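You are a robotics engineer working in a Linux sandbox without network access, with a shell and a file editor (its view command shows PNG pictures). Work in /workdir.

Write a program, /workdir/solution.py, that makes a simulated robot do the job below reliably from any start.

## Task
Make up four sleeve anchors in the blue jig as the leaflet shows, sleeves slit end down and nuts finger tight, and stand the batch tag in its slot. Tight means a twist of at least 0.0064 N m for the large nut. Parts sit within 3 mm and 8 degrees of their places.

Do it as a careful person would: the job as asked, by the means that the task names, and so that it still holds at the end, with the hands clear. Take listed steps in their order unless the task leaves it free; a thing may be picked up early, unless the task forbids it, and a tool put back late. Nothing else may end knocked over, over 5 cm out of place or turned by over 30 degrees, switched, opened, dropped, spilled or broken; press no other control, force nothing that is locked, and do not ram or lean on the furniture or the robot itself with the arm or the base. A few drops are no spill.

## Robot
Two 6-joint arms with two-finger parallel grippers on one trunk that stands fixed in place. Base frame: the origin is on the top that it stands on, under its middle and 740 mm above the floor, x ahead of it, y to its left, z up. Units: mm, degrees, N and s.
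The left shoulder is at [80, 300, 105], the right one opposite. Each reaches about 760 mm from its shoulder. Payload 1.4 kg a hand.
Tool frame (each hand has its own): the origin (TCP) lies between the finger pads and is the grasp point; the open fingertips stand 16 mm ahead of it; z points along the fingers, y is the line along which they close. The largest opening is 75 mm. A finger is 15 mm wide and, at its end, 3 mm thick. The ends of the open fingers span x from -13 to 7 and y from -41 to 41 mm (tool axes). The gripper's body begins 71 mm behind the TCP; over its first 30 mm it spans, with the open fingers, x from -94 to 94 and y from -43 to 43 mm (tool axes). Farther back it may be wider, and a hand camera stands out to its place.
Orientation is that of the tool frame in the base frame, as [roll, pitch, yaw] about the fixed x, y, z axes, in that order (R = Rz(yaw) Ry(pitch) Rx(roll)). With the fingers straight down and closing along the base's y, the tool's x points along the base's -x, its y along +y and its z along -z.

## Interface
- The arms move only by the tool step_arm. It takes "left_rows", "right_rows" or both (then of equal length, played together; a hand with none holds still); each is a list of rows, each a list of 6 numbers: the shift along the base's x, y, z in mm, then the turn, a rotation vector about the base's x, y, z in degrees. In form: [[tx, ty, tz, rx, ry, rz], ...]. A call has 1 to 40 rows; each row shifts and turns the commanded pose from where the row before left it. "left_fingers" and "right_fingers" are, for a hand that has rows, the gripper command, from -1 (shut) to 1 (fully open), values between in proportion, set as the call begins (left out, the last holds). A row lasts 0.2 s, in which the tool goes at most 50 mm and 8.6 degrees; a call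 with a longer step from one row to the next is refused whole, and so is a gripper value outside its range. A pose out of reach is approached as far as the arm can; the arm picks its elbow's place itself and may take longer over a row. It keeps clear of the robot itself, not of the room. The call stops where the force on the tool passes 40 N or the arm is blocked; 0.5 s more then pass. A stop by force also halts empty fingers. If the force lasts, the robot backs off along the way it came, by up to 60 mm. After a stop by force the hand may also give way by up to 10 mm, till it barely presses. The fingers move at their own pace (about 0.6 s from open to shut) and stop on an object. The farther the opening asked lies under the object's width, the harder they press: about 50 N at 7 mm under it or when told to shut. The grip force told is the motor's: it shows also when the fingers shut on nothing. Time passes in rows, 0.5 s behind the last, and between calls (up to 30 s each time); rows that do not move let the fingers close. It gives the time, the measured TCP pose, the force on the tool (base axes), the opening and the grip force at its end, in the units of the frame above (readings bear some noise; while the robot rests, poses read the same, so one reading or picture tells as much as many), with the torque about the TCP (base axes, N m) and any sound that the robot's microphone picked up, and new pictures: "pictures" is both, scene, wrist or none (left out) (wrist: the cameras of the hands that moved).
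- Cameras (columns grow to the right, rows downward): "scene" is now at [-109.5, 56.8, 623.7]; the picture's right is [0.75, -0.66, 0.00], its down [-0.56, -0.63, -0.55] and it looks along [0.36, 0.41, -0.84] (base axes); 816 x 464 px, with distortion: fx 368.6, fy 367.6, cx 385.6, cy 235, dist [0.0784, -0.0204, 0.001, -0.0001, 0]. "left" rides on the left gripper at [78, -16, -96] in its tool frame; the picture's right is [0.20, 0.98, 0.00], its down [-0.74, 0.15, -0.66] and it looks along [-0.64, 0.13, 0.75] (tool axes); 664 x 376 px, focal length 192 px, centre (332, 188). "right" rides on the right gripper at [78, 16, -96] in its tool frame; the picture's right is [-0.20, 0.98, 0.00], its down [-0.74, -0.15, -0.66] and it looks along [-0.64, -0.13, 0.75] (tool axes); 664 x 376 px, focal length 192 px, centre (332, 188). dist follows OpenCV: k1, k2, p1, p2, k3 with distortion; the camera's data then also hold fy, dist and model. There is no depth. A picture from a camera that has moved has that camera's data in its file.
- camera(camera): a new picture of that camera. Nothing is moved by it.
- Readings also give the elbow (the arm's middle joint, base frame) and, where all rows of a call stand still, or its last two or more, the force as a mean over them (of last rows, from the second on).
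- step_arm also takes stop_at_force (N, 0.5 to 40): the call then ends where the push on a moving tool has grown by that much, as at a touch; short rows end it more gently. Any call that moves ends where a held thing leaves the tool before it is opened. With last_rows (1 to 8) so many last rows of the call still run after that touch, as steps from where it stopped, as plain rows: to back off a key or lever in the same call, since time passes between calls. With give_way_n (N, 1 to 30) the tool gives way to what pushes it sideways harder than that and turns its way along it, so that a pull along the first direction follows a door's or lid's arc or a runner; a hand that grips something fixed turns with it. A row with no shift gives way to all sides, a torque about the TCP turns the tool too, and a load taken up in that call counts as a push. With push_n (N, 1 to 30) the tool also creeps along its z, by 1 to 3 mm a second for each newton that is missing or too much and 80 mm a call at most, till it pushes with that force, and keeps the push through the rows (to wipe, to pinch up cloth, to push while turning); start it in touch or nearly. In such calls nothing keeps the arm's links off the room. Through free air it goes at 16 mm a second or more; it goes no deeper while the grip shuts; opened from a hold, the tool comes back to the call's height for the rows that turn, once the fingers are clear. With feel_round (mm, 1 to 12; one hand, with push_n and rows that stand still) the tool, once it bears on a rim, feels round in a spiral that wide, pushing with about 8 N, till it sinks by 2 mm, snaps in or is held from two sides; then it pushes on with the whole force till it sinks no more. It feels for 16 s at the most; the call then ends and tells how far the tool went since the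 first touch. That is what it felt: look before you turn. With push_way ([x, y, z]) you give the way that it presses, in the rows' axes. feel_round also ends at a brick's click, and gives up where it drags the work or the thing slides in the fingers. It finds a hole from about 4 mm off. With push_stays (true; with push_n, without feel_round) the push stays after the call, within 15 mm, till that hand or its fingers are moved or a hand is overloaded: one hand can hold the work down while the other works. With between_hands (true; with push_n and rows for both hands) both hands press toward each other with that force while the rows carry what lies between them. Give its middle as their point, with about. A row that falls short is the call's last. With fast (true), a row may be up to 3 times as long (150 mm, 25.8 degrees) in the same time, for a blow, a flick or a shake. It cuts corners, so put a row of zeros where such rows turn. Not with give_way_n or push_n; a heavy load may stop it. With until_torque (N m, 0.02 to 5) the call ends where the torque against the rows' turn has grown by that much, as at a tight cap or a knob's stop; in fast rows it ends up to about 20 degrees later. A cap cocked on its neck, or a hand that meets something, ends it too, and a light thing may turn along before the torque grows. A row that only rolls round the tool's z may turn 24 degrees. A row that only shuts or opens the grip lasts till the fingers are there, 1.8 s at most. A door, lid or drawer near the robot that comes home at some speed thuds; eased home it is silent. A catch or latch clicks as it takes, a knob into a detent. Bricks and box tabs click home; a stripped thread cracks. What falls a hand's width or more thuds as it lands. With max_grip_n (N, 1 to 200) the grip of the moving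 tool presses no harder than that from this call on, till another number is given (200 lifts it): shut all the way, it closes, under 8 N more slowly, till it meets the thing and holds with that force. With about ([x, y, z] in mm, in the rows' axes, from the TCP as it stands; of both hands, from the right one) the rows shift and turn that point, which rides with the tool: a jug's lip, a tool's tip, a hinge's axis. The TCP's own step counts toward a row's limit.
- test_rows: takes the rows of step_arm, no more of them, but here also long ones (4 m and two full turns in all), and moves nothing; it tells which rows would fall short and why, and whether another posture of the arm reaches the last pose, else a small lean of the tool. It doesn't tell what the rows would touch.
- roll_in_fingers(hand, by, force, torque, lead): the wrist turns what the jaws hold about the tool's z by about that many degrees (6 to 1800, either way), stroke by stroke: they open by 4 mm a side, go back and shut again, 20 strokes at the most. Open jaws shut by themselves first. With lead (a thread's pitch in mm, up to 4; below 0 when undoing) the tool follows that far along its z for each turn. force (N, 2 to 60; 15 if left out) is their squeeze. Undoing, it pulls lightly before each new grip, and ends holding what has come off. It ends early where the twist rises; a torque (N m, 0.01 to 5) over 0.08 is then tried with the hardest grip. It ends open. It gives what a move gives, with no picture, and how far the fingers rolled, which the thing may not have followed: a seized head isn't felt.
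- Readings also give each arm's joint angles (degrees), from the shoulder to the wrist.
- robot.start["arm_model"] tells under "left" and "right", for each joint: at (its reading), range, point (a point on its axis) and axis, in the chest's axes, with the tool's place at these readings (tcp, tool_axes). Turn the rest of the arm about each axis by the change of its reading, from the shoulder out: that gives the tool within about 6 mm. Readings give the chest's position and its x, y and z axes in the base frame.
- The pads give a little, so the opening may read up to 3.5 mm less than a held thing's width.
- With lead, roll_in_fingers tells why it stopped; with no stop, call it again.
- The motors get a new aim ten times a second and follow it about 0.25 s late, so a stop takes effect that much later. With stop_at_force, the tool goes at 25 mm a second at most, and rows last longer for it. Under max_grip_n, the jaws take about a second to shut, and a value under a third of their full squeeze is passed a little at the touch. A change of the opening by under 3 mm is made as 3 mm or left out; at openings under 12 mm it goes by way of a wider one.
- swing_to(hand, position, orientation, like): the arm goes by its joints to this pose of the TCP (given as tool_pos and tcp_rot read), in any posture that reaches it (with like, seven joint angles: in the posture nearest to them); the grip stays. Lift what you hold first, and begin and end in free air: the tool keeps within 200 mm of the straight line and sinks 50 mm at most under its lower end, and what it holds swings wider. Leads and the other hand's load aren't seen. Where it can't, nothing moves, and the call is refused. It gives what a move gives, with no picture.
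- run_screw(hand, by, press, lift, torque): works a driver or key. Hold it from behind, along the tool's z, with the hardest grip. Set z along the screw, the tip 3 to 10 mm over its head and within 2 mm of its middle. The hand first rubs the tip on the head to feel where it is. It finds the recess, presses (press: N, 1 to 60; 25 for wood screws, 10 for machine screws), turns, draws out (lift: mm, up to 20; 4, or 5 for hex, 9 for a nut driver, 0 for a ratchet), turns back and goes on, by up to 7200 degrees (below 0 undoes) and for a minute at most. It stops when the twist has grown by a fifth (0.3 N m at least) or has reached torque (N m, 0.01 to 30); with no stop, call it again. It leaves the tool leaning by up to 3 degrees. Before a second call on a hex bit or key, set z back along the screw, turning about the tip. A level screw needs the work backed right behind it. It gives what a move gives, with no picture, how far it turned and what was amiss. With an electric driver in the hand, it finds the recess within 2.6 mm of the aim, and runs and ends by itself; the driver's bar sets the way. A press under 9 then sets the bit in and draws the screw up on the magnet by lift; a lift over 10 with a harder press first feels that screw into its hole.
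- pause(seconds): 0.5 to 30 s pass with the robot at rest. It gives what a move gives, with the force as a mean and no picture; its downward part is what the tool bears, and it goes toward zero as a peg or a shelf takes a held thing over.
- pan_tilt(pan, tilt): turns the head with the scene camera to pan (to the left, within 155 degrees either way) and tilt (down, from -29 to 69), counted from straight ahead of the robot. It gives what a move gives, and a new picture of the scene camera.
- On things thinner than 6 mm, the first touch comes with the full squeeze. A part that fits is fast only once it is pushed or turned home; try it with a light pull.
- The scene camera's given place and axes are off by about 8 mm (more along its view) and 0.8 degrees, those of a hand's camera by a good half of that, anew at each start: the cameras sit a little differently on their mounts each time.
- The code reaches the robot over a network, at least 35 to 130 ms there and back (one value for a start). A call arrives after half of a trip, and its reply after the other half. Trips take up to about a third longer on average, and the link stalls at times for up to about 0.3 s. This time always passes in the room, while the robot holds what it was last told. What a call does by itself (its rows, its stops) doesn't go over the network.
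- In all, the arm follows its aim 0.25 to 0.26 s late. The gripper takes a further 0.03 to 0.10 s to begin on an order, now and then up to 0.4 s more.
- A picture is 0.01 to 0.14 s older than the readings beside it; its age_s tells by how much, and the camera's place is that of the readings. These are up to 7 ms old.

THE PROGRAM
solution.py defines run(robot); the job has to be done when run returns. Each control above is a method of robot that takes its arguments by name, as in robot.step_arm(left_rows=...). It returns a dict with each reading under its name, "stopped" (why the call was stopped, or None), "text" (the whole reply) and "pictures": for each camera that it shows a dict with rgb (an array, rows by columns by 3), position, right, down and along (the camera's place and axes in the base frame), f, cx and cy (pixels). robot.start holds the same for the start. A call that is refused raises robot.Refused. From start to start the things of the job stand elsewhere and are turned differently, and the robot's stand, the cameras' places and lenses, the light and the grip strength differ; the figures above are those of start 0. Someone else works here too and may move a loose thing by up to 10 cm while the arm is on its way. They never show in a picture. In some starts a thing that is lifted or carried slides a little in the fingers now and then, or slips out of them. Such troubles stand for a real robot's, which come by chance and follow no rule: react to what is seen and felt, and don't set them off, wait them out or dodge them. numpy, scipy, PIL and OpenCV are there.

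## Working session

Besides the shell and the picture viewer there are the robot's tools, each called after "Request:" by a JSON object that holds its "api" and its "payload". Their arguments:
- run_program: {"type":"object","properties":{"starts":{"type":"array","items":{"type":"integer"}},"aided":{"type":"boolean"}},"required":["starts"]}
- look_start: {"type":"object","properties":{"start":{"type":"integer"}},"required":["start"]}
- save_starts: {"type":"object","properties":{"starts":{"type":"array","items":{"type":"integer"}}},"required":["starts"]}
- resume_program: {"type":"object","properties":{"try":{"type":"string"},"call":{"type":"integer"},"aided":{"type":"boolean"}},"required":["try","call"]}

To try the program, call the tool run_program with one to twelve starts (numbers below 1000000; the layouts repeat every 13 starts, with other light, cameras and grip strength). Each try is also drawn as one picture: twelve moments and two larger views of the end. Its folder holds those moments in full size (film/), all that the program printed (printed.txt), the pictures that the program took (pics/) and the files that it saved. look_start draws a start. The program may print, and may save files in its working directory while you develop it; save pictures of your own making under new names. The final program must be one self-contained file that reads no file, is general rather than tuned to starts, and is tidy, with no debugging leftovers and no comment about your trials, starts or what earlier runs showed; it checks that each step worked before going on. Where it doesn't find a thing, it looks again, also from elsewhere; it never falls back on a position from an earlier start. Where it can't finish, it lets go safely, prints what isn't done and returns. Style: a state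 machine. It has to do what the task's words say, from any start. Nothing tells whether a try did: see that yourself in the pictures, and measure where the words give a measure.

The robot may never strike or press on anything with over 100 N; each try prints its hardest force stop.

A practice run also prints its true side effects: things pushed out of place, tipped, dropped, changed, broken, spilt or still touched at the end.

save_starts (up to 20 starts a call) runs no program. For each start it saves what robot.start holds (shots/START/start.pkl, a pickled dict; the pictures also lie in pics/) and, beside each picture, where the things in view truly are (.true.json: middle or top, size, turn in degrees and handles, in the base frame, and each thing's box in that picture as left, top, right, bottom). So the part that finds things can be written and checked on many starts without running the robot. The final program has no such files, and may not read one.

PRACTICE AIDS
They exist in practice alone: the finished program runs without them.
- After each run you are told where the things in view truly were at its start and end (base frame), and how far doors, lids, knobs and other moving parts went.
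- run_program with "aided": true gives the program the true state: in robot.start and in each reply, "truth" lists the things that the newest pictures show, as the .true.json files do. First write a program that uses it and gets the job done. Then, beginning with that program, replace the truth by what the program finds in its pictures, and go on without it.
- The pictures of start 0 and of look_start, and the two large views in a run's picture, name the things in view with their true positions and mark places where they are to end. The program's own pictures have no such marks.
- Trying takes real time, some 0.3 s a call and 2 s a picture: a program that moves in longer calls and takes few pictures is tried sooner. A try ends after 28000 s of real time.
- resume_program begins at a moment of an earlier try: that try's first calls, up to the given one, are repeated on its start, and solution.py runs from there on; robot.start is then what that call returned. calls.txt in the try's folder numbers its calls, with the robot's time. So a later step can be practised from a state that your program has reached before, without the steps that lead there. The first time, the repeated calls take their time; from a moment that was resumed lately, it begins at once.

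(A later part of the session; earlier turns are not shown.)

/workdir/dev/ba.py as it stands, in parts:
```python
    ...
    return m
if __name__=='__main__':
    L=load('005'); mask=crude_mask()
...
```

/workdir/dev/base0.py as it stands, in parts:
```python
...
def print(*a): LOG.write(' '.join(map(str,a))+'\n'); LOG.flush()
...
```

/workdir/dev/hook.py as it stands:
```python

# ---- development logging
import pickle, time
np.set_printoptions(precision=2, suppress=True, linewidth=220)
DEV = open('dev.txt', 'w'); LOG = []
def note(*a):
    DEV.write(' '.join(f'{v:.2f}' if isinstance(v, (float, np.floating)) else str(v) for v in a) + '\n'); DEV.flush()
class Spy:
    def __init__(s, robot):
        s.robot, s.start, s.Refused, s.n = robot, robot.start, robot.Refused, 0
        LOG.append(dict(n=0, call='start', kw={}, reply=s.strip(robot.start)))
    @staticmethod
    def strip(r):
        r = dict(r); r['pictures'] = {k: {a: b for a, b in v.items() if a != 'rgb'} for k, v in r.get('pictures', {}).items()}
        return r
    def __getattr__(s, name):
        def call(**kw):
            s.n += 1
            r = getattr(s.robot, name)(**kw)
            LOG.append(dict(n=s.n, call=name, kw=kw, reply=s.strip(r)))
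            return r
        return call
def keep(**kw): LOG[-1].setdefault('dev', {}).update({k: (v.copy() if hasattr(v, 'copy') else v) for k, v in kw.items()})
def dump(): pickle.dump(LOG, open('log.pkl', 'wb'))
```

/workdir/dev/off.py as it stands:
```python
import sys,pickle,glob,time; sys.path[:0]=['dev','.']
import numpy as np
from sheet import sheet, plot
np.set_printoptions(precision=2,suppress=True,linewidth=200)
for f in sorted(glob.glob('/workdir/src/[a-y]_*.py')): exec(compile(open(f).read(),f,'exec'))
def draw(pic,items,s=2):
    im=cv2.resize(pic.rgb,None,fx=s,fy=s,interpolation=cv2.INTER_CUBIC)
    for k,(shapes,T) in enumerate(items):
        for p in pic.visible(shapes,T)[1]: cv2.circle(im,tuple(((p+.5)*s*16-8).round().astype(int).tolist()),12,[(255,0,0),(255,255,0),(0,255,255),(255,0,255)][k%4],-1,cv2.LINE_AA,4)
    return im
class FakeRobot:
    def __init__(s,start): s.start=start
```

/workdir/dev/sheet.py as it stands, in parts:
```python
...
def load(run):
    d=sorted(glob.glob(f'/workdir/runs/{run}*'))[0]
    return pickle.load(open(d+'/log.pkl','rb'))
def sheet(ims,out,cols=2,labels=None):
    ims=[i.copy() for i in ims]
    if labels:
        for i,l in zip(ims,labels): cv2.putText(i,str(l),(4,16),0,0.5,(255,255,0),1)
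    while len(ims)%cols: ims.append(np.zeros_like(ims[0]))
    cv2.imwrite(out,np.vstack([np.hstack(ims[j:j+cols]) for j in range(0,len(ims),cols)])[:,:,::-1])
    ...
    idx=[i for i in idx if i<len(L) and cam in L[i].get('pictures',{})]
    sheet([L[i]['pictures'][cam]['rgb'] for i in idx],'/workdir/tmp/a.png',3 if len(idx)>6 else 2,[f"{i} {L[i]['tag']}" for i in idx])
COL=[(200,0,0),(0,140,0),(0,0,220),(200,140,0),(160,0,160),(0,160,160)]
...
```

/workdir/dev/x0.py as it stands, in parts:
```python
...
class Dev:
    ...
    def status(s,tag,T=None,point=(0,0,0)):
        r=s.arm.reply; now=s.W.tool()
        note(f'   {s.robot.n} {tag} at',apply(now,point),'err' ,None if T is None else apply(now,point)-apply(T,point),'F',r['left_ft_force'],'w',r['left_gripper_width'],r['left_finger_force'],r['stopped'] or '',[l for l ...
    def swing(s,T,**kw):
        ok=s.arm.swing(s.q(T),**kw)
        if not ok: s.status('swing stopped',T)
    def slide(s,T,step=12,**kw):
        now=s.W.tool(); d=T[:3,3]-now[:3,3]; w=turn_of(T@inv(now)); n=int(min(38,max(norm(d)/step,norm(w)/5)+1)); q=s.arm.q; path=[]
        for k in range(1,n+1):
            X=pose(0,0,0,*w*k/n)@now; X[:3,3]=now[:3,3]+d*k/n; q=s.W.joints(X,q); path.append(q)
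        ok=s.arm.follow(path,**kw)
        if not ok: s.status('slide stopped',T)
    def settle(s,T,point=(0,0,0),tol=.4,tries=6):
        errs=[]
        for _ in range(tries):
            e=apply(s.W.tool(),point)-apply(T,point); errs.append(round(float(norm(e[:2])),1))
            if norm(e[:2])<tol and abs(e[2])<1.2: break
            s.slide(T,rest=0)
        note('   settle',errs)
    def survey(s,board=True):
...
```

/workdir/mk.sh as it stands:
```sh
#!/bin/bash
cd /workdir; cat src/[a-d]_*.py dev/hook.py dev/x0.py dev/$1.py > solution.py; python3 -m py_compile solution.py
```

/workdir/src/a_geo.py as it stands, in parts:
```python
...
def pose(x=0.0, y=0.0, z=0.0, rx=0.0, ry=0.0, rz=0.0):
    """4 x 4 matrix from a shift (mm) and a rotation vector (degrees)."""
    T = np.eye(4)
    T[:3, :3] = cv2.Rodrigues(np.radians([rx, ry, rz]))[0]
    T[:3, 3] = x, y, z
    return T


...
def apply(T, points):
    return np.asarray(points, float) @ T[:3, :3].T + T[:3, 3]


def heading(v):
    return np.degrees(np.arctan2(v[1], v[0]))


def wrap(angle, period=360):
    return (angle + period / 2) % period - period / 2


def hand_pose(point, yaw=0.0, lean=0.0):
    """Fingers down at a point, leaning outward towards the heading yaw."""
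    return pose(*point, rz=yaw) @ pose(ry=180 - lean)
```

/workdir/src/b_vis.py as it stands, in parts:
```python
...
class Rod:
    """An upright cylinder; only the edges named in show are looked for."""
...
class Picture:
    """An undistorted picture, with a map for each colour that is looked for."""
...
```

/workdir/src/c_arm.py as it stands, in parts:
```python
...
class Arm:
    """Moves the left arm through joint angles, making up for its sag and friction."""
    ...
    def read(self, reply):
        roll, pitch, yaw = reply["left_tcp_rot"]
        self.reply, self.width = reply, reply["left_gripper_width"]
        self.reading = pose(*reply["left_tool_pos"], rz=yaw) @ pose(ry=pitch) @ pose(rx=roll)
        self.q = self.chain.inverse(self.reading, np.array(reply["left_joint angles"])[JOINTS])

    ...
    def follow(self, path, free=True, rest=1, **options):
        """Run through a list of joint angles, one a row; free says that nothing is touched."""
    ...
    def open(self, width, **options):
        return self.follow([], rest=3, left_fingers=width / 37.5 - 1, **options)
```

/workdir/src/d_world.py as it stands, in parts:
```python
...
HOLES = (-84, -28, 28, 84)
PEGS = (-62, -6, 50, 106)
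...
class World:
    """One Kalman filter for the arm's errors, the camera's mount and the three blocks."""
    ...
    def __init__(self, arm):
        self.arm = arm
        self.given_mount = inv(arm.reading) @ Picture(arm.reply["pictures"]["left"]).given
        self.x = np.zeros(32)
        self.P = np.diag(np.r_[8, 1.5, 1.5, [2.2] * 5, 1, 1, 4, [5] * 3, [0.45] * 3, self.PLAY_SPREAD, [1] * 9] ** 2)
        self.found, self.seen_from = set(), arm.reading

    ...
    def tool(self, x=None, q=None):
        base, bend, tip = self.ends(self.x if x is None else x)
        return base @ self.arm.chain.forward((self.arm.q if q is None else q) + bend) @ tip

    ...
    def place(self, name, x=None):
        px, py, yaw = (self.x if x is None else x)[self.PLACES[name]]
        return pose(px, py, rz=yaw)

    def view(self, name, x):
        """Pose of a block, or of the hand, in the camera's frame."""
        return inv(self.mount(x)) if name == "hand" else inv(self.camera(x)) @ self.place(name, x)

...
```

```bash
cd /workdir; cat runs/009_start0/dev.txt | cut -c1-190; cat > dev/view.py <<'E'
exec(open('/workdir/dev/off.py').read())
from PIL import Image
class Run:
    def __init__(s,name):
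        s.dir=sorted(glob.glob(f'/workdir/runs/{name}*'))[0]; s.L=pickle.load(open(s.dir+'/log.pkl','rb')); s.by={d['n']:d for d in s.L}
    def reply(s,n):
        r=dict(s.by[n]['reply']); r['pictures']={k:dict(v,rgb=np.array(Image.open(f'{s.dir}/pics/{n:03d}_{k}.png').convert('RGB'))) for k,v in r['pictures'].items()}; return r
    def looks(s,word=''): return [d['n'] for d in s.L if word in d.get('dev',{}).get('tag','\0') and 'dev' in d and 'tag' in d['dev']]
    def world(s,n):
        if not hasattr(s,'W'): s.arm=Arm(FakeRobot(s.reply(0))); s.W=World(s.arm); s.W.found={'hand','jig','rack','board'}
        r=s.reply(n); s.arm.read(r); d=s.by[n]['dev']; s.W.x,s.W.P=d['x'].copy(),d['P'].copy(); return s.W,Picture(r['pictures']['left']),d
def crop(im,box,s):
    x,y,w,h=box; return cv2.resize(im[y:y+h,x:x+w],None,fx=s,fy=s,interpolation=cv2.INTER_CUBIC)
if __name__=='__main__':
    R=Run(sys.argv[1]); ns=eval(sys.argv[2]) if sys.argv[2][0] in '[r' else R.looks(sys.argv[2]); box=eval(sys.argv[3]) if len(sys.argv)>3 else (0,0,664,376); s=float(sys.argv[4]) if len(sys.argv)>4 else 1
    ims=[crop(R.reply(n)['pictures']['left']['rgb'],box,s) for n in ns]
    sheet(ims,'/workdir/tmp/a.png',max(1,int(1600/ims[0].shape[1])),[f"{n} {R.by[n].get('dev',{}).get('tag','')}" for n in ns])
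E
python3 dev/view.py 009 bolt "(230,90,200,220)" 1.6
```

```text
  [2] s: h96 FIND jig 58/434 shift [-1.33  1.34  0.01] [-2.55 -1.67  2.47]
  [3] s: h84 j58/224 shift [0.13 0.47 0.42] [-5.82 -1.27 -1.48]
  [4] s: h96 j72/273 shift [ 0.1   0.19 -0.29] [-1.32  1.08 -0.42]
  [5] s: h72 j60/286 shift [ 0.22  0.3  -0.36] [-2.35  0.41 -0.41]
  [6] s: h94 FIND rack 52/739 shift [ 1.17 -0.45  0.13] [-2.73 -2.38 -2.9 ]
bolt 1 -> 0
  [8] bolt above: h90 r53/698 shift [ 0.37 -0.2   0.1 ] [-0.68 -0.03 -1.28]
   settle [1.6, 0.3]
  [11] bolt around: h86 r55/626 shift [ 0.04 -0.09 -0.04] [-0.09 -0.09 -0.6 ]
   12 gripped at [189.83  43.03  94.76] err [-0.51 -0.21 -1.24] F [-1.7, 2.1, 0.5] w 10.50 50.30  
  [12] bolt gripped: r55/551 shift [ 0.02 -0.03  0.01] [-0.03  0.   -0.07]
   13 lifted at [189.22  45.32 131.95] err None F [0.5, 0.6, -2.9] w 10.50 50.10  
  [14] bolt lifted: r56/622 shift [-0.02 -0.05 -0.08] [-0.44 -0.19  0.21]
  [17] bolt high: j57/402 r56/385 shift [-0.11 -0.01  0.38] [-1.59  1.28 -0.2 ]
   settle [1.1, 1.0, 1.1, 0.3]
  [22] bolt hover: j58/389 r55/389 shift [-0.05  0.06 -0.02] [-0.3   0.04 -0.01]
   settle [0.7, 0.6, 0.4, 0.2]
   26 down 37 at [200.75 225.22  36.5 ] err [-0.14  0.77 -0.5 ] F [-0.1, -0.7, 0.1] w 10.70 49.70  
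   27 down 35 at [200.05 224.15  34.5 ] err [-0.84 -0.31 -0.5 ] F [0.9, 1.4, 0.8] w 10.70 49.80  
   28 down 33 at [200.56 224.71  32.21] err [-0.33  0.26 -0.79] F [2.0, -2.1, 2.2] w 10.50 49.60  
   29 down 30 at [201.11 223.9   29.36] err [ 0.22 -0.55 -0.64] F [0.5, 0.4, 0.8] w 10.70 50.70  
   30 down 26 at [200.63 224.42  24.61] err [-0.26 -0.03 -1.39] F [0.9, -1.6, 1.1] w 10.50 49.80  
  [31] bolt in: j57/388 r52/389 shift [ 0.01  0.01 -0.15] [-0.01 -0.04  0.19]
   32 down 16 at [200.95 225.21  15.27] err [ 0.    0.78 -0.73] F [0.2, -1.2, 0.4] w 10.70 49.60  
   33 down 12 at [201.21 223.8   11.81] err [ 0.27 -0.64 -0.19] F [1.3, -1.0, 0.8] w 10.70 50.40  
   34 down 8 at [201.14 223.87   8.58] err [ 0.2  -0.57  0.58] F [1.3, 0.9, 1.3] w 10.70 50.00  
   35 down 5 at [201.55 224.34   8.63] err [ 0.6  -0.09  3.63] F [0.0, -2.2, 4.3] w 10.70 50.50  
  [36] bolt seated: j56/377 r48/388 shift [-0.04  0.02 -0.18] [-0.1  -0.07  0.1 ]
  [38] bolt placed: h90 j59/392 r57/385 shift [-0.08 -0.    0.05] [-0.01  0.15  0.14]
bolt 0 -> 1
  [41] bolt above: h90 r56/670 shift [ 0.04  0.   -0.07] [ 0.14 -0.08 -0.59]
   settle [0.7, 1.1, 0.9, 0.7, 0.5]
  [47] bolt around: h90 r56/595 shift [-0.07  0.04  0.  ] [-0.18 -0.1  -0.47]
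   48 gripped at [137.77  21.57  95.99] err [ 0.02 -0.27 -0.01] F [0.0, -1.3, -0.5] w 10.50 49.90  
  [48] bolt gripped: r55/515 shift [-0.04 -0.03 -0.02] [-0.06 -0.08 -0.08]
   49 lifted at [138.55  22.48 132.52] err None F [0.5, 0.2, -2.4] w 10.30 50.00  
  [50] bolt lifted: r61/555 shift [ 0.08 -0.06  0.02] [ 0.02  0.17 -0.01]
  [53] bolt high: j54/319 shift [ 0.01 -0.05  0.15] [0.34 0.18 0.22]
   59 slide stopped at [158.96 263.3  108.49] err [-42.54 -17.02 -19.5 ] F [2.3, 1.8, 20.8] w 11.20 49.30  ["left hand out of reach, approached as far as the arm can: row 2 (row 2: the arm w
   settle [14.4, 16.9, 23.3, 29.4, 28.7, 67.3]
  [61] bolt hover: j38/319 r13/197 shift [-0.  0. -0.] [0. 0. 0.]
   settle [62.6, 59.6, 27.8, 40.7, 18.6, 6.1]
   68 down 37 at [199.99 280.24  38.04] err [-1.04  0.15  1.04] F [0.9, -0.3, 1.5] w 10.70 49.40  
   69 down 35 at [199.78 279.53  37.84] err [-1.25 -0.55  2.84] F [0.4, 0.4, 4.8] w 10.70 50.20  
   70 down 33 at [199.99 280.29  37.61] err [-1.04  0.2   4.61] F [-0.5, 0.0, 7.5] w 10.70 49.90  
   71 down 30 at [200.29 279.58  37.53] err [-0.74 -0.5   7.53] F [-0.1, 1.0, 9.5] w 10.70 50.00  
   72 down 26 at [203.22 280.78  35.37] err [2.19 0.69 9.37] F [-2.3, 0.2, 11.4] w 10.70 50.40  
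  [73] bolt in: j55/307 shift [ 0.07 -0.18  0.01] [ 0.7  -0.28  1.02]
FAILEDTraceback (most recent call last):
  File "/workdir/dev/view.py", line 16, in <module>
    ims=[crop(R.reply(n)['pictures']['left']['rgb'],box,s) for n in ns]
              ~~~~~~~^^^
  File "/workdir/dev/view.py", line 7, in reply
    r=dict(s.by[n]['reply']); r['pictures']={k:dict(v,rgb=np.array(Image.open(f'{s.dir}/pics/{n:03d}_{k}.png').convert('RGB'))) for k,v in r['pictures'].items()}; return r
                                                                   ~~~~~~~~~~^^^^^^^^^^^^^^^^^^^^^^^^^^^^^^^^^
    fp = builtins.open(filename, "rb")
FileNotFoundError: [Errno 2] No such file or directory: '/workdir/runs/009_start0/pics/012_left.png'
```

View /workdir/tmp/a.png

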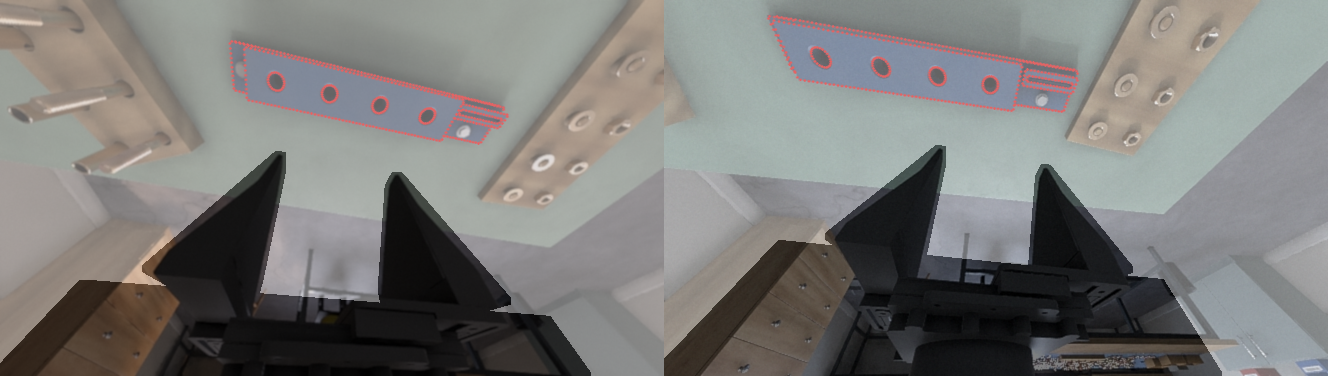

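```bash
cd /workdir; ls runs/009_start0/pics | grep png | tr '\n' ' '; python3 - <<'E'
exec(open('dev/off.py').read())
L=pickle.load(open('runs/009_start0/log.pkl','rb'))
for d in L[53:62]:
    print(d['n'],len(d['kw']['left_rows']),d['reply']['left_tool_pos'],d['reply']['left_joint angles'],[l for l in d['reply']['text'].split('\n') if 'reach' in l],d['reply']['stopped'])
E
```

```text
000_left.png 000_right.png 000_scene.png 002_left.png 003_left.png 005_left.png 006_left.png 008_left.png 011_left.png 015_left.png 016_left.png 019_left.png 023_left.png 029_left.png 039_left.png 045_left.png 048_left.png 052_left.png 059_left.png 060_left.png 063_left.png 067_left.png 077_left.png 090_left.png 53 7 [221.7, 281.5, 147.6] [12.2, -36.5, 0.0, 124.6, 70.4, 104.6, 37.5] [] None
54 5 [224.5, 281.0, 145.3] [12.4, -37.8, 0.0, 126.1, 68.4, 104.7, 36.7] [] None
55 2 [226.3, 281.9, 144.0] [12.2, -37.9, 0.0, 126.5, 67.6, 105.0, 36.7] [] None
56 2 [231.5, 284.8, 141.1] [12.4, -37.2, 0.0, 127.1, 66.2, 106.5, 36.9] [] None
57 2 [235.5, 287.1, 139.7] [12.1, -37.2, 0.0, 127.7, 64.8, 107.3, 36.8] [] None
58 2 [235.6, 286.6, 139.3] [12.0, -36.9, 0.0, 127.6, 64.9, 107.0, 36.7] [] None
59 2 [172.7, 264.1, 108.6] [12.5, -35.3, 0.0, 131.6, 75.4, 95.6, 37.8] ["left hand out of reach, approached as far as the arm can: row 2 (row 2: the arm would meet the robot's body; short by 7.0 mm and 2.0 degrees)"] None
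60 5 [173.9, 266.4, 108.8] [12.9, -37.1, 0.0, 132.3, 74.6, 96.5, 36.9] [] None
61 1 [173.8, 266.4, 108.8] [12.9, -37.1, 0.0, 132.3, 74.6, 96.5, 36.7] [] None
```

```bash
cd /workdir; python3 - <<'E'
exec(open('dev/off.py').read())
L=pickle.load(open('runs/009_start0/log.pkl','rb'))
for d in L[50:60]:
    print(d['n'],np.sum(d['kw']['left_rows'],0),d['reply']['left_tool_pos'],d['reply']['left_tcp_rot'],d['reply']['left_ft_force'],d['reply']['left_wrist_torque'])
print(L[56]['reply']['text'][:900])
s=open('dev/view.py').read()
s=s.replace("    def reply(s,n):","        s.files={}\n        for cam in ('left','scene','right'):\n            for n,f in zip([d['n'] for d in s.L if cam in d['reply']['pictures']],sorted(glob.glob(f'{s.dir}/pics/*_{cam}.png'),key=lambda f:int(f.split('/')[-1].split('_')[0]))): s.files[n,cam]=f\n    def reply(s,n):").replace("f'{s.dir}/pics/{n:03d}_{k}.png'","s.files[n,k]")
open('dev/view.py','w').write(s)
E
python3 dev/view.py 009 bolt "(230,60,200,220)" 1.6
```

```text
50 [ 1.3   1.04 65.38  0.49  0.16 -0.12] [148.9, 16.6, 208.0] [-179.7, 24.8, 105.8] [-0.5, 2.2, -3.7] [-0.02, -0.01, -0.01]
51 [116.84 270.74  -0.66   0.69  -0.12  84.56] [267.0, 282.4, 211.0] [179.8, 24.5, -170.8] [0.8, -1.3, 0.2] [-0.02, 0.03, -0.04]
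52 [  1.83  -2.7  -60.31  -1.34  -0.55  19.3 ] [267.5, 281.6, 151.9] [-178.6, 24.4, -150.3] [1.2, 0.4, 0.4] [-0.02, 0.04, 0.0]
53 [-53.25   0.72  -8.56   0.18   0.91  -1.97] [221.7, 281.5, 147.6] [-177.7, 25.7, -151.5] [0.9, 0.9, 3.9] [-0.01, -0.02, -0.04]
54 [ -3.2   -1.38 -15.93  -0.14   1.25  -1.06] [224.5, 281.0, 145.3] [-176.8, 27.2, -151.9] [-1.1, -1.7, 13.7] [0.07, 0.3, 0.12]
55 [-11.08   1.71 -14.22   0.47   4.24   0.8 ] [226.3, 281.9, 144.0] [-176.7, 27.7, -151.5] [-3.9, 0.1, 19.9] [0.05, 0.26, -0.01]
56 [-11.61   0.32 -10.6    0.23   3.96  -0.03] [231.5, 284.8, 141.1] [-177.7, 28.7, -151.4] [-2.0, 0.9, 24.4] [0.05, 0.21, 0.01]
57 [-16.61  -2.42  -5.83  -1.14   4.45  -0.03] [235.5, 287.1, 139.7] [-177.8, 29.8, -150.9] [2.3, 4.3, 28.5] [0.14, 0.16, -0.1]
58 [-20.62  -4.71  -1.26  -1.82   5.4   -0.2 ] [235.6, 286.6, 139.3] [-177.8, 29.4, -151.0] [1.6, 2.0, 28.2] [0.3, 0.02, 0.01]
59 [-20.36  -3.75   0.66  -1.51   5.09   0.1 ] [172.7, 264.1, 108.6] [-179.3, 9.9, -154.2] [2.3, 1.8, 20.8] [-0.09, -0.02, -0.21]
time: 94.1
left_tool_pos: [231.5, 284.8, 141.1]
left_tcp_rot: [-177.7, 28.7, -151.4]
left_ft_force: [-2.0, 0.9, 24.4]
left_wrist_torque: [0.05, 0.21, 0.01]
left_gripper_width: 10.5
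left_finger_force: 49.8
left_joint angles: [12.4, -37.2, 0.0, 127.1, 66.2, 106.5, 36.9]
left_elbow: [-75.9, 330.1, 315.0]
right_tool_pos: [396.2, -295.4, 125.9]
right_tcp_rot: [179.7, -1.0, -180.0]
right_ft_force: [-0.4, 0.3, 0.8]
right_wrist_torque: [-0.01, 0.01, -0.01]
right_gripper_width: 75.0
right_finger_force: 0.1
right_joint angles: [0.5, 25.4, 0.0, 73.4, 82.2, 89.7, 0.6]
right_elbow: [193.0, -299.0, 344.0]
left joints allow a turn about the tool's z of: [40.0, -80.0]
chest position: [0.2, 0.1, 105.0]
chest axes: [[1.0, 0.0, 0.0002], [0.0, 1.0, 0.0002], [-0.0002, -0.0002, 1.0]]
head pan, tilt: [48.4, 56.7]
```

View /workdir/tmp/a.png

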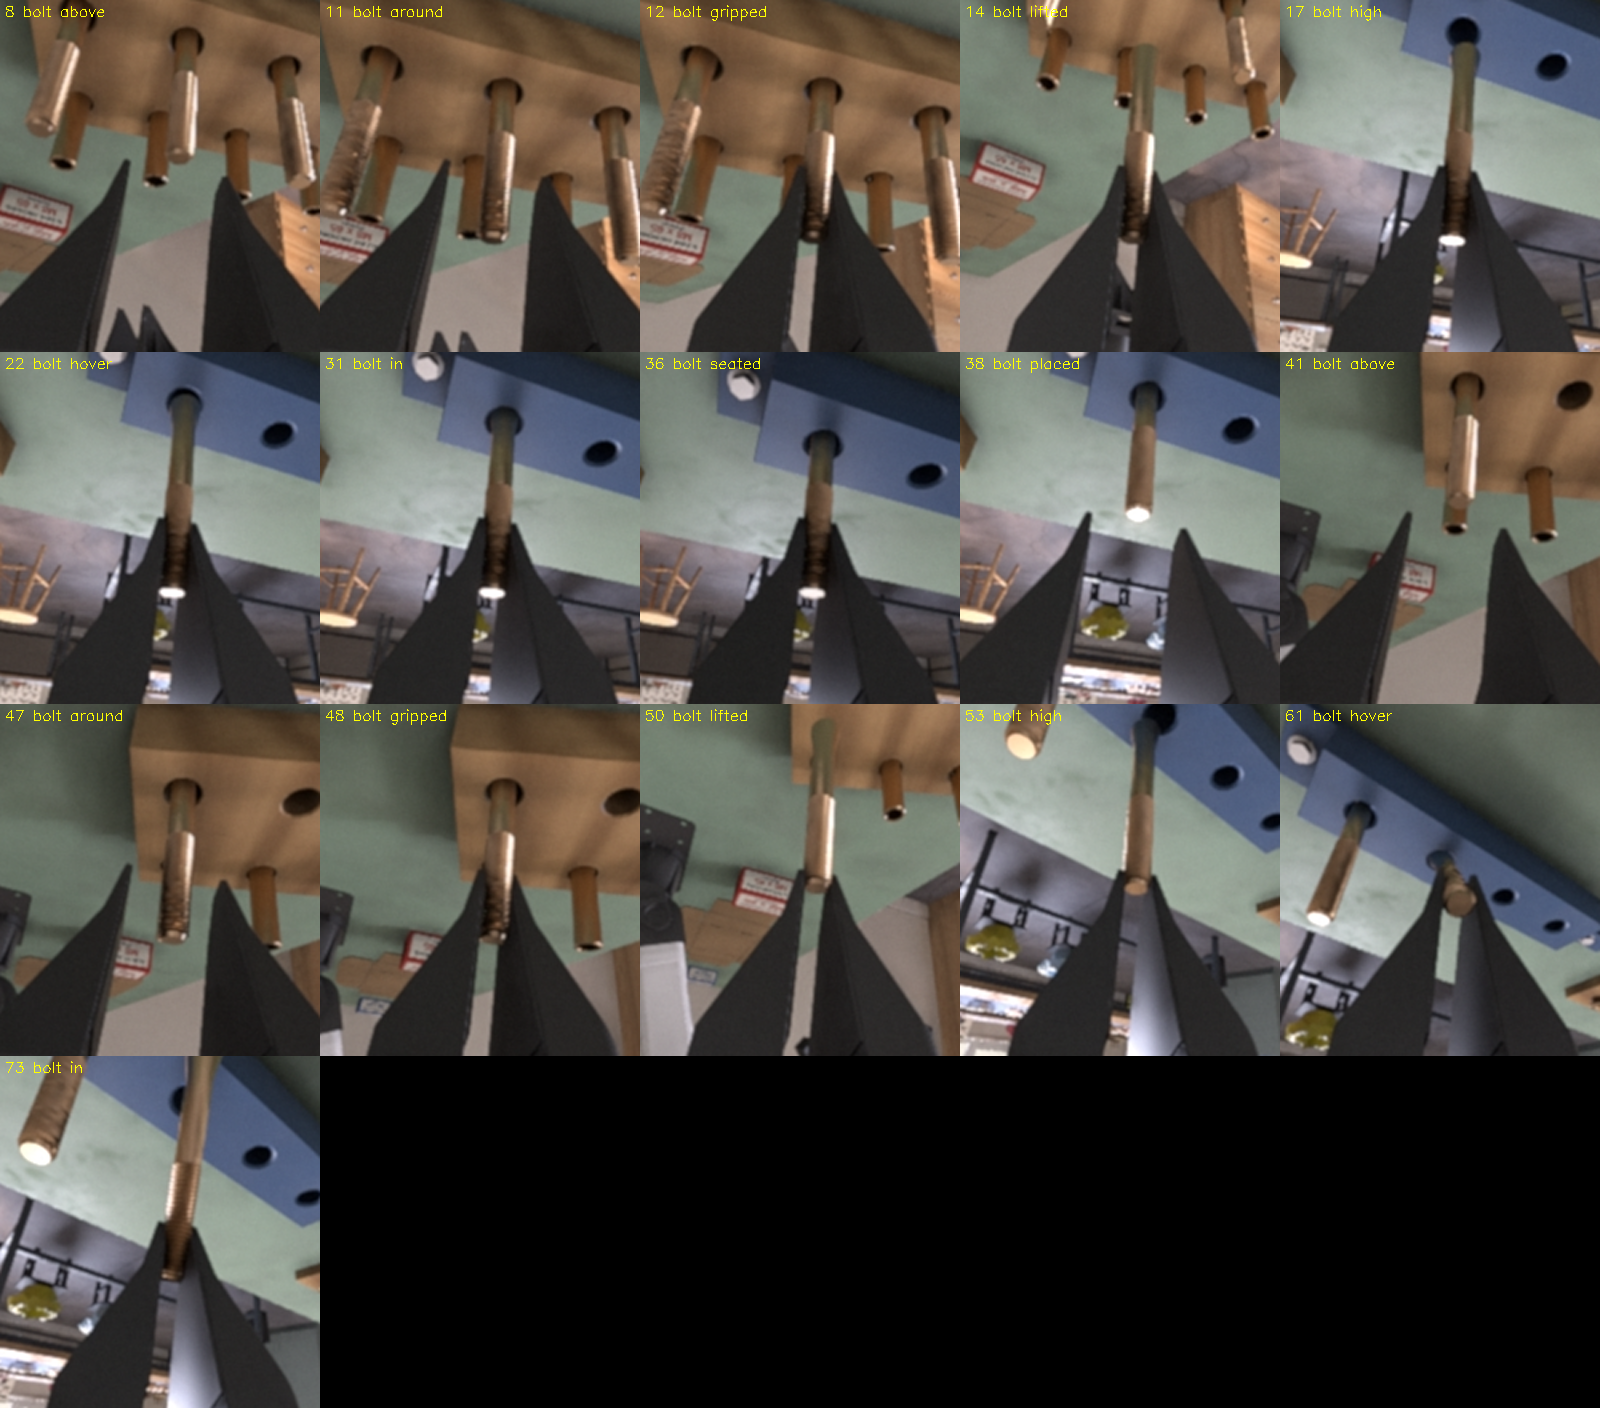

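View /workdir/runs/009_start0/film.png

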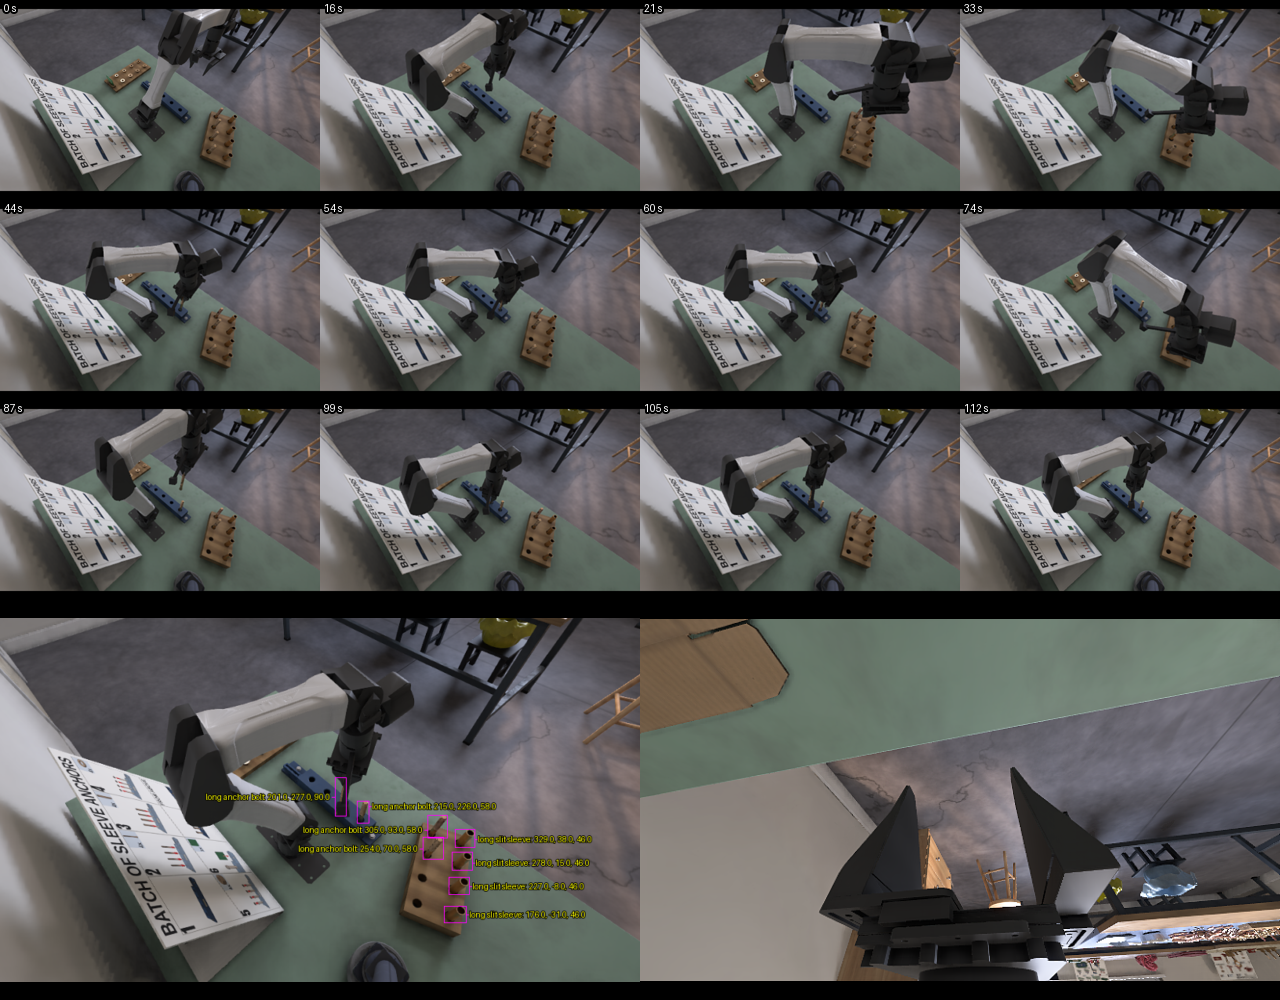

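```bash
cd /workdir; cat > dev/x2.py <<'E'

NAMES={'bolt':'long anchor bolt','sleeve':'long slit sleeve','washer':'large washer','nut':'large nut','tag':'batch tag'}
def truth(D,kind,p):
    ts=[t for t in D.arm.reply.get('truth',[]) if t['name']==NAMES[kind]]
    t=min(ts,key=lambda t:norm(np.array(t['centre'])-p),default=None)
    return t if t is not None and norm(np.array(t['centre'])-p)<50 else None
def run(robot):
    D=Dev(Spy(robot)); W=D.W; P=dict(pictures='wrist',rest=2); tops={}
    try:
        D.survey()
        for kind,block,us,v,foot,grip,length,radius,lean,yaw,top,seat in (('bolt','rack',HOLES,30,8,68,100,8,20,35,35,8),('sleeve','rack',HOLES,-30,8,46,76,8,20,35,108,20),('washer','board',PEGS,-28,23,9,2.5,12,8,0,108,96),('nut','board',PEGS,28,14,17.5,10,11,0,0,108,98)):
          for hole in HOLE_LIST:
            i=min(D.stock[kind],key=lambda i:norm(apply(W.place(block),[us[i],v,0])[:2]-D.ch.foot))
            def at(z):
                p=apply(W.place(block),[us[i],v,z]); a=heading(p[:2]-D.ch.foot)
                if kind=='nut': a+=wrap(W.x[W.PLACES[block]][2]+90+13*(3-i)+NUT-a,60)
                return hand_pose(p,a,lean)
            note(kind,i,'->',hole)
            D.swing(at(165 if lean else 150),left_fingers=0); D.slide(at(foot+length+(26 if block=='rack' else 35)),**P); D.look(kind+' above')
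            D.slide(at(foot+grip+3),step=8); D.settle(at(foot+grip),tol=.6); D.look(kind+' around')
            D.arm.follow([],rest=5,left_fingers=-1,free=False,pictures='wrist'); D.status('gripped',at(foot+grip))
            part=inv(W.tool())@W.place(block)@pose(us[i],v,foot); part[1,3]=0
            D.stock[kind].remove(i); D.held=([Rod(0,0,radius,0,length)],part); D.look(kind+' gripped')
            def look(tag):
                D.look(kind+' '+tag); c=apply(W.tool()@part,[0,0,length/2]); t=truth(D,kind,c)
                if t is None: note('     LOST'); return
                dz=t['centre'][2]-c[2]; note('     truth',np.array(t['centre'])-c,t['tilt'],t['yaw'])
                if abs(dz)>2: part[:]=part@pose(z=dz); note('     SLID',dz)
            up=W.tool(); D.slide(pose(z=40)@up,step=6,free=False,**P); look('out')
            D.slide(pose(z=(118 if kind=='bolt' else 130)-foot)@up,step=20,**P); look('lifted'); tip=part[:3,3]
            def to(z,dx=0,spin=0):
                p=apply(W.place('jig'),[dx,HOLES[hole],z]); T=hand_pose(p,heading(p[:2]-D.ch.foot)+yaw+spin,lean)
                T[:3,3]+=p-apply(T,tip); return T
            D.swing(to(118 if kind=='bolt' else 130,50),**P); look('near')
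            if kind=='bolt': D.slide(to(60,50),step=20,**P); look('near')
            D.slide(to(top+20),**P); look('high')
            D.slide(to(top+5),step=5); D.settle(to(top+5),tip,tries=4); look('hover'); D.settle(to(top+4),tip,tries=4)
            for z in (top+2,top,top-2,top-5,top-8):
                D.slide(to(z),free=z>top,rest=0); D.status(f'down {z}',to(z),tip)
            look('in')
            if kind=='nut':
                for k in range(3):
                    D.arm.read(D.robot.roll_in_fingers(hand='left',by=(720,1800,720)[k],lead=1.75,torque=.03)); note(D.arm.reply['text'][:600].replace('\n',' | ')[:20],[l for l in D.arm.reply['text'].split('\n') if ':' not in l[:22]]); D.status('rolled')
                    D.arm.command=D.arm.q+D.arm.sag; D.held=None; D.look('nut rolled'); note('     truth',truth(D,kind,W.tool()[:3,3]))
            else:
                if apply(W.tool(),tip)[2]>top-4: note('FAILED'); D.slide(to(top+20)); return
                for z in (seat+14,seat+6,seat+2,seat-2,seat-5)[2*(kind=='washer'):]:
                    D.slide(to(z),step=6,free=False); D.status(f'down {z}',to(z),tip)
                    if apply(W.tool(),tip)[2]>z+3: break
                look('seated')
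            D.arm.open(37,free=False); D.held=None
            if kind=='bolt': D.made.append(hole)
            T=W.tool(); T[2,3]=135; D.slide(T,step=8,**P); D.look(kind+' placed'); note('     truth',truth(D,kind,apply(W.place('jig'),[0,HOLES[hole],seat+length/2])))
            T[2,3]=160 if lean else 150; D.slide(T,step=20)
    finally:
        dump()
HOLE_LIST=(1,3); NUT=0
E
./mk.sh x2
```

```text
(no output)
```

Request:
{"api": "run_program", "payload": {"starts": [1], "aided": true}}

```text
start 1: the program ran to its end; ended at 620 s after 265 calls; force stops 0; side effects: none; picture: runs/010_start1/film.png
truly, at the start (base frame, mm): long anchor bolt middle [330.0, 58.0, 58.0], turned 115.0 degrees; long slit sleeve middle [355.0, 3.0, 46.0], turned 125.0 degrees; large washer middle [356.0, 565.0, 24.0], turned 93.0 degrees; long anchor bolt middle [280.0, 34.0, 58.0], turned 115.0 degrees; long slit sleeve middle [305.0, -20.0, 46.0], turned 90.0 degrees; large washer middle [300.0, 562.0, 24.0], turned 93.0 degrees; long anchor bolt middle [229.0, 11.0, 58.0], turned 115.0 degrees; long slit sleeve middle [254.0, -44.0, 46.0], turned 150.0 degrees; large washer middle [244.0, 560.0, 24.0], turned 93.0 degrees; long anchor bolt middle [178.0, -12.0, 58.0], turned 115.0 degrees; long slit sleeve middle [203.0, -67.0, 46.0], turned 115.0 degrees; large washer middle [188.0, 557.0, 24.0], turned 93.0 degrees; batch tag middle [129.0, 582.0, 42.0], turned 93.0 degrees; large nut middle [353.0, 621.0, 19.0], turned 93.0 degrees; large nut middle [297.0, 618.0, 19.0], turned 106.0 degrees; large nut middle [241.0, 615.0, 19.0], turned 119.0 degrees
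truly, at the end (base frame, mm): long anchor bolt middle [331.0, 58.0, 58.0], turned 114.0 degrees; long slit sleeve middle [355.0, 3.0, 46.0], turned 124.0 degrees; large washer middle [356.0, 565.0, 24.0], turned 93.0 degrees; long anchor bolt middle [280.0, 34.0, 58.0], turned 114.0 degrees; long slit sleeve middle [304.0, -20.0, 46.0], turned 90.0 degrees; large washer middle [300.0, 562.0, 24.0], turned 93.0 degrees; long anchor bolt middle [215.0, 394.0, 58.0], turned -126.0 degrees; long slit sleeve middle [215.0, 394.0, 57.0], turned -90.0 degrees; large washer middle [215.0, 394.0, 96.0], turned 63.0 degrees; long anchor bolt middle [215.0, 282.0, 58.0], turned -152.0 degrees; long slit sleeve middle [215.0, 282.0, 57.0], turned -156.0 degrees; large washer middle [214.0, 282.0, 96.0], turned 3.0 degrees; large nut middle [353.0, 621.0, 19.0], turned 93.0 degrees; large nut middle [297.0, 618.0, 19.0], turned 106.0 degrees; large nut middle [215.0, 394.0, 112.0], turned 22.0 degrees; large nut middle [215.0, 282.0, 113.0], turned 1.0 degrees
```

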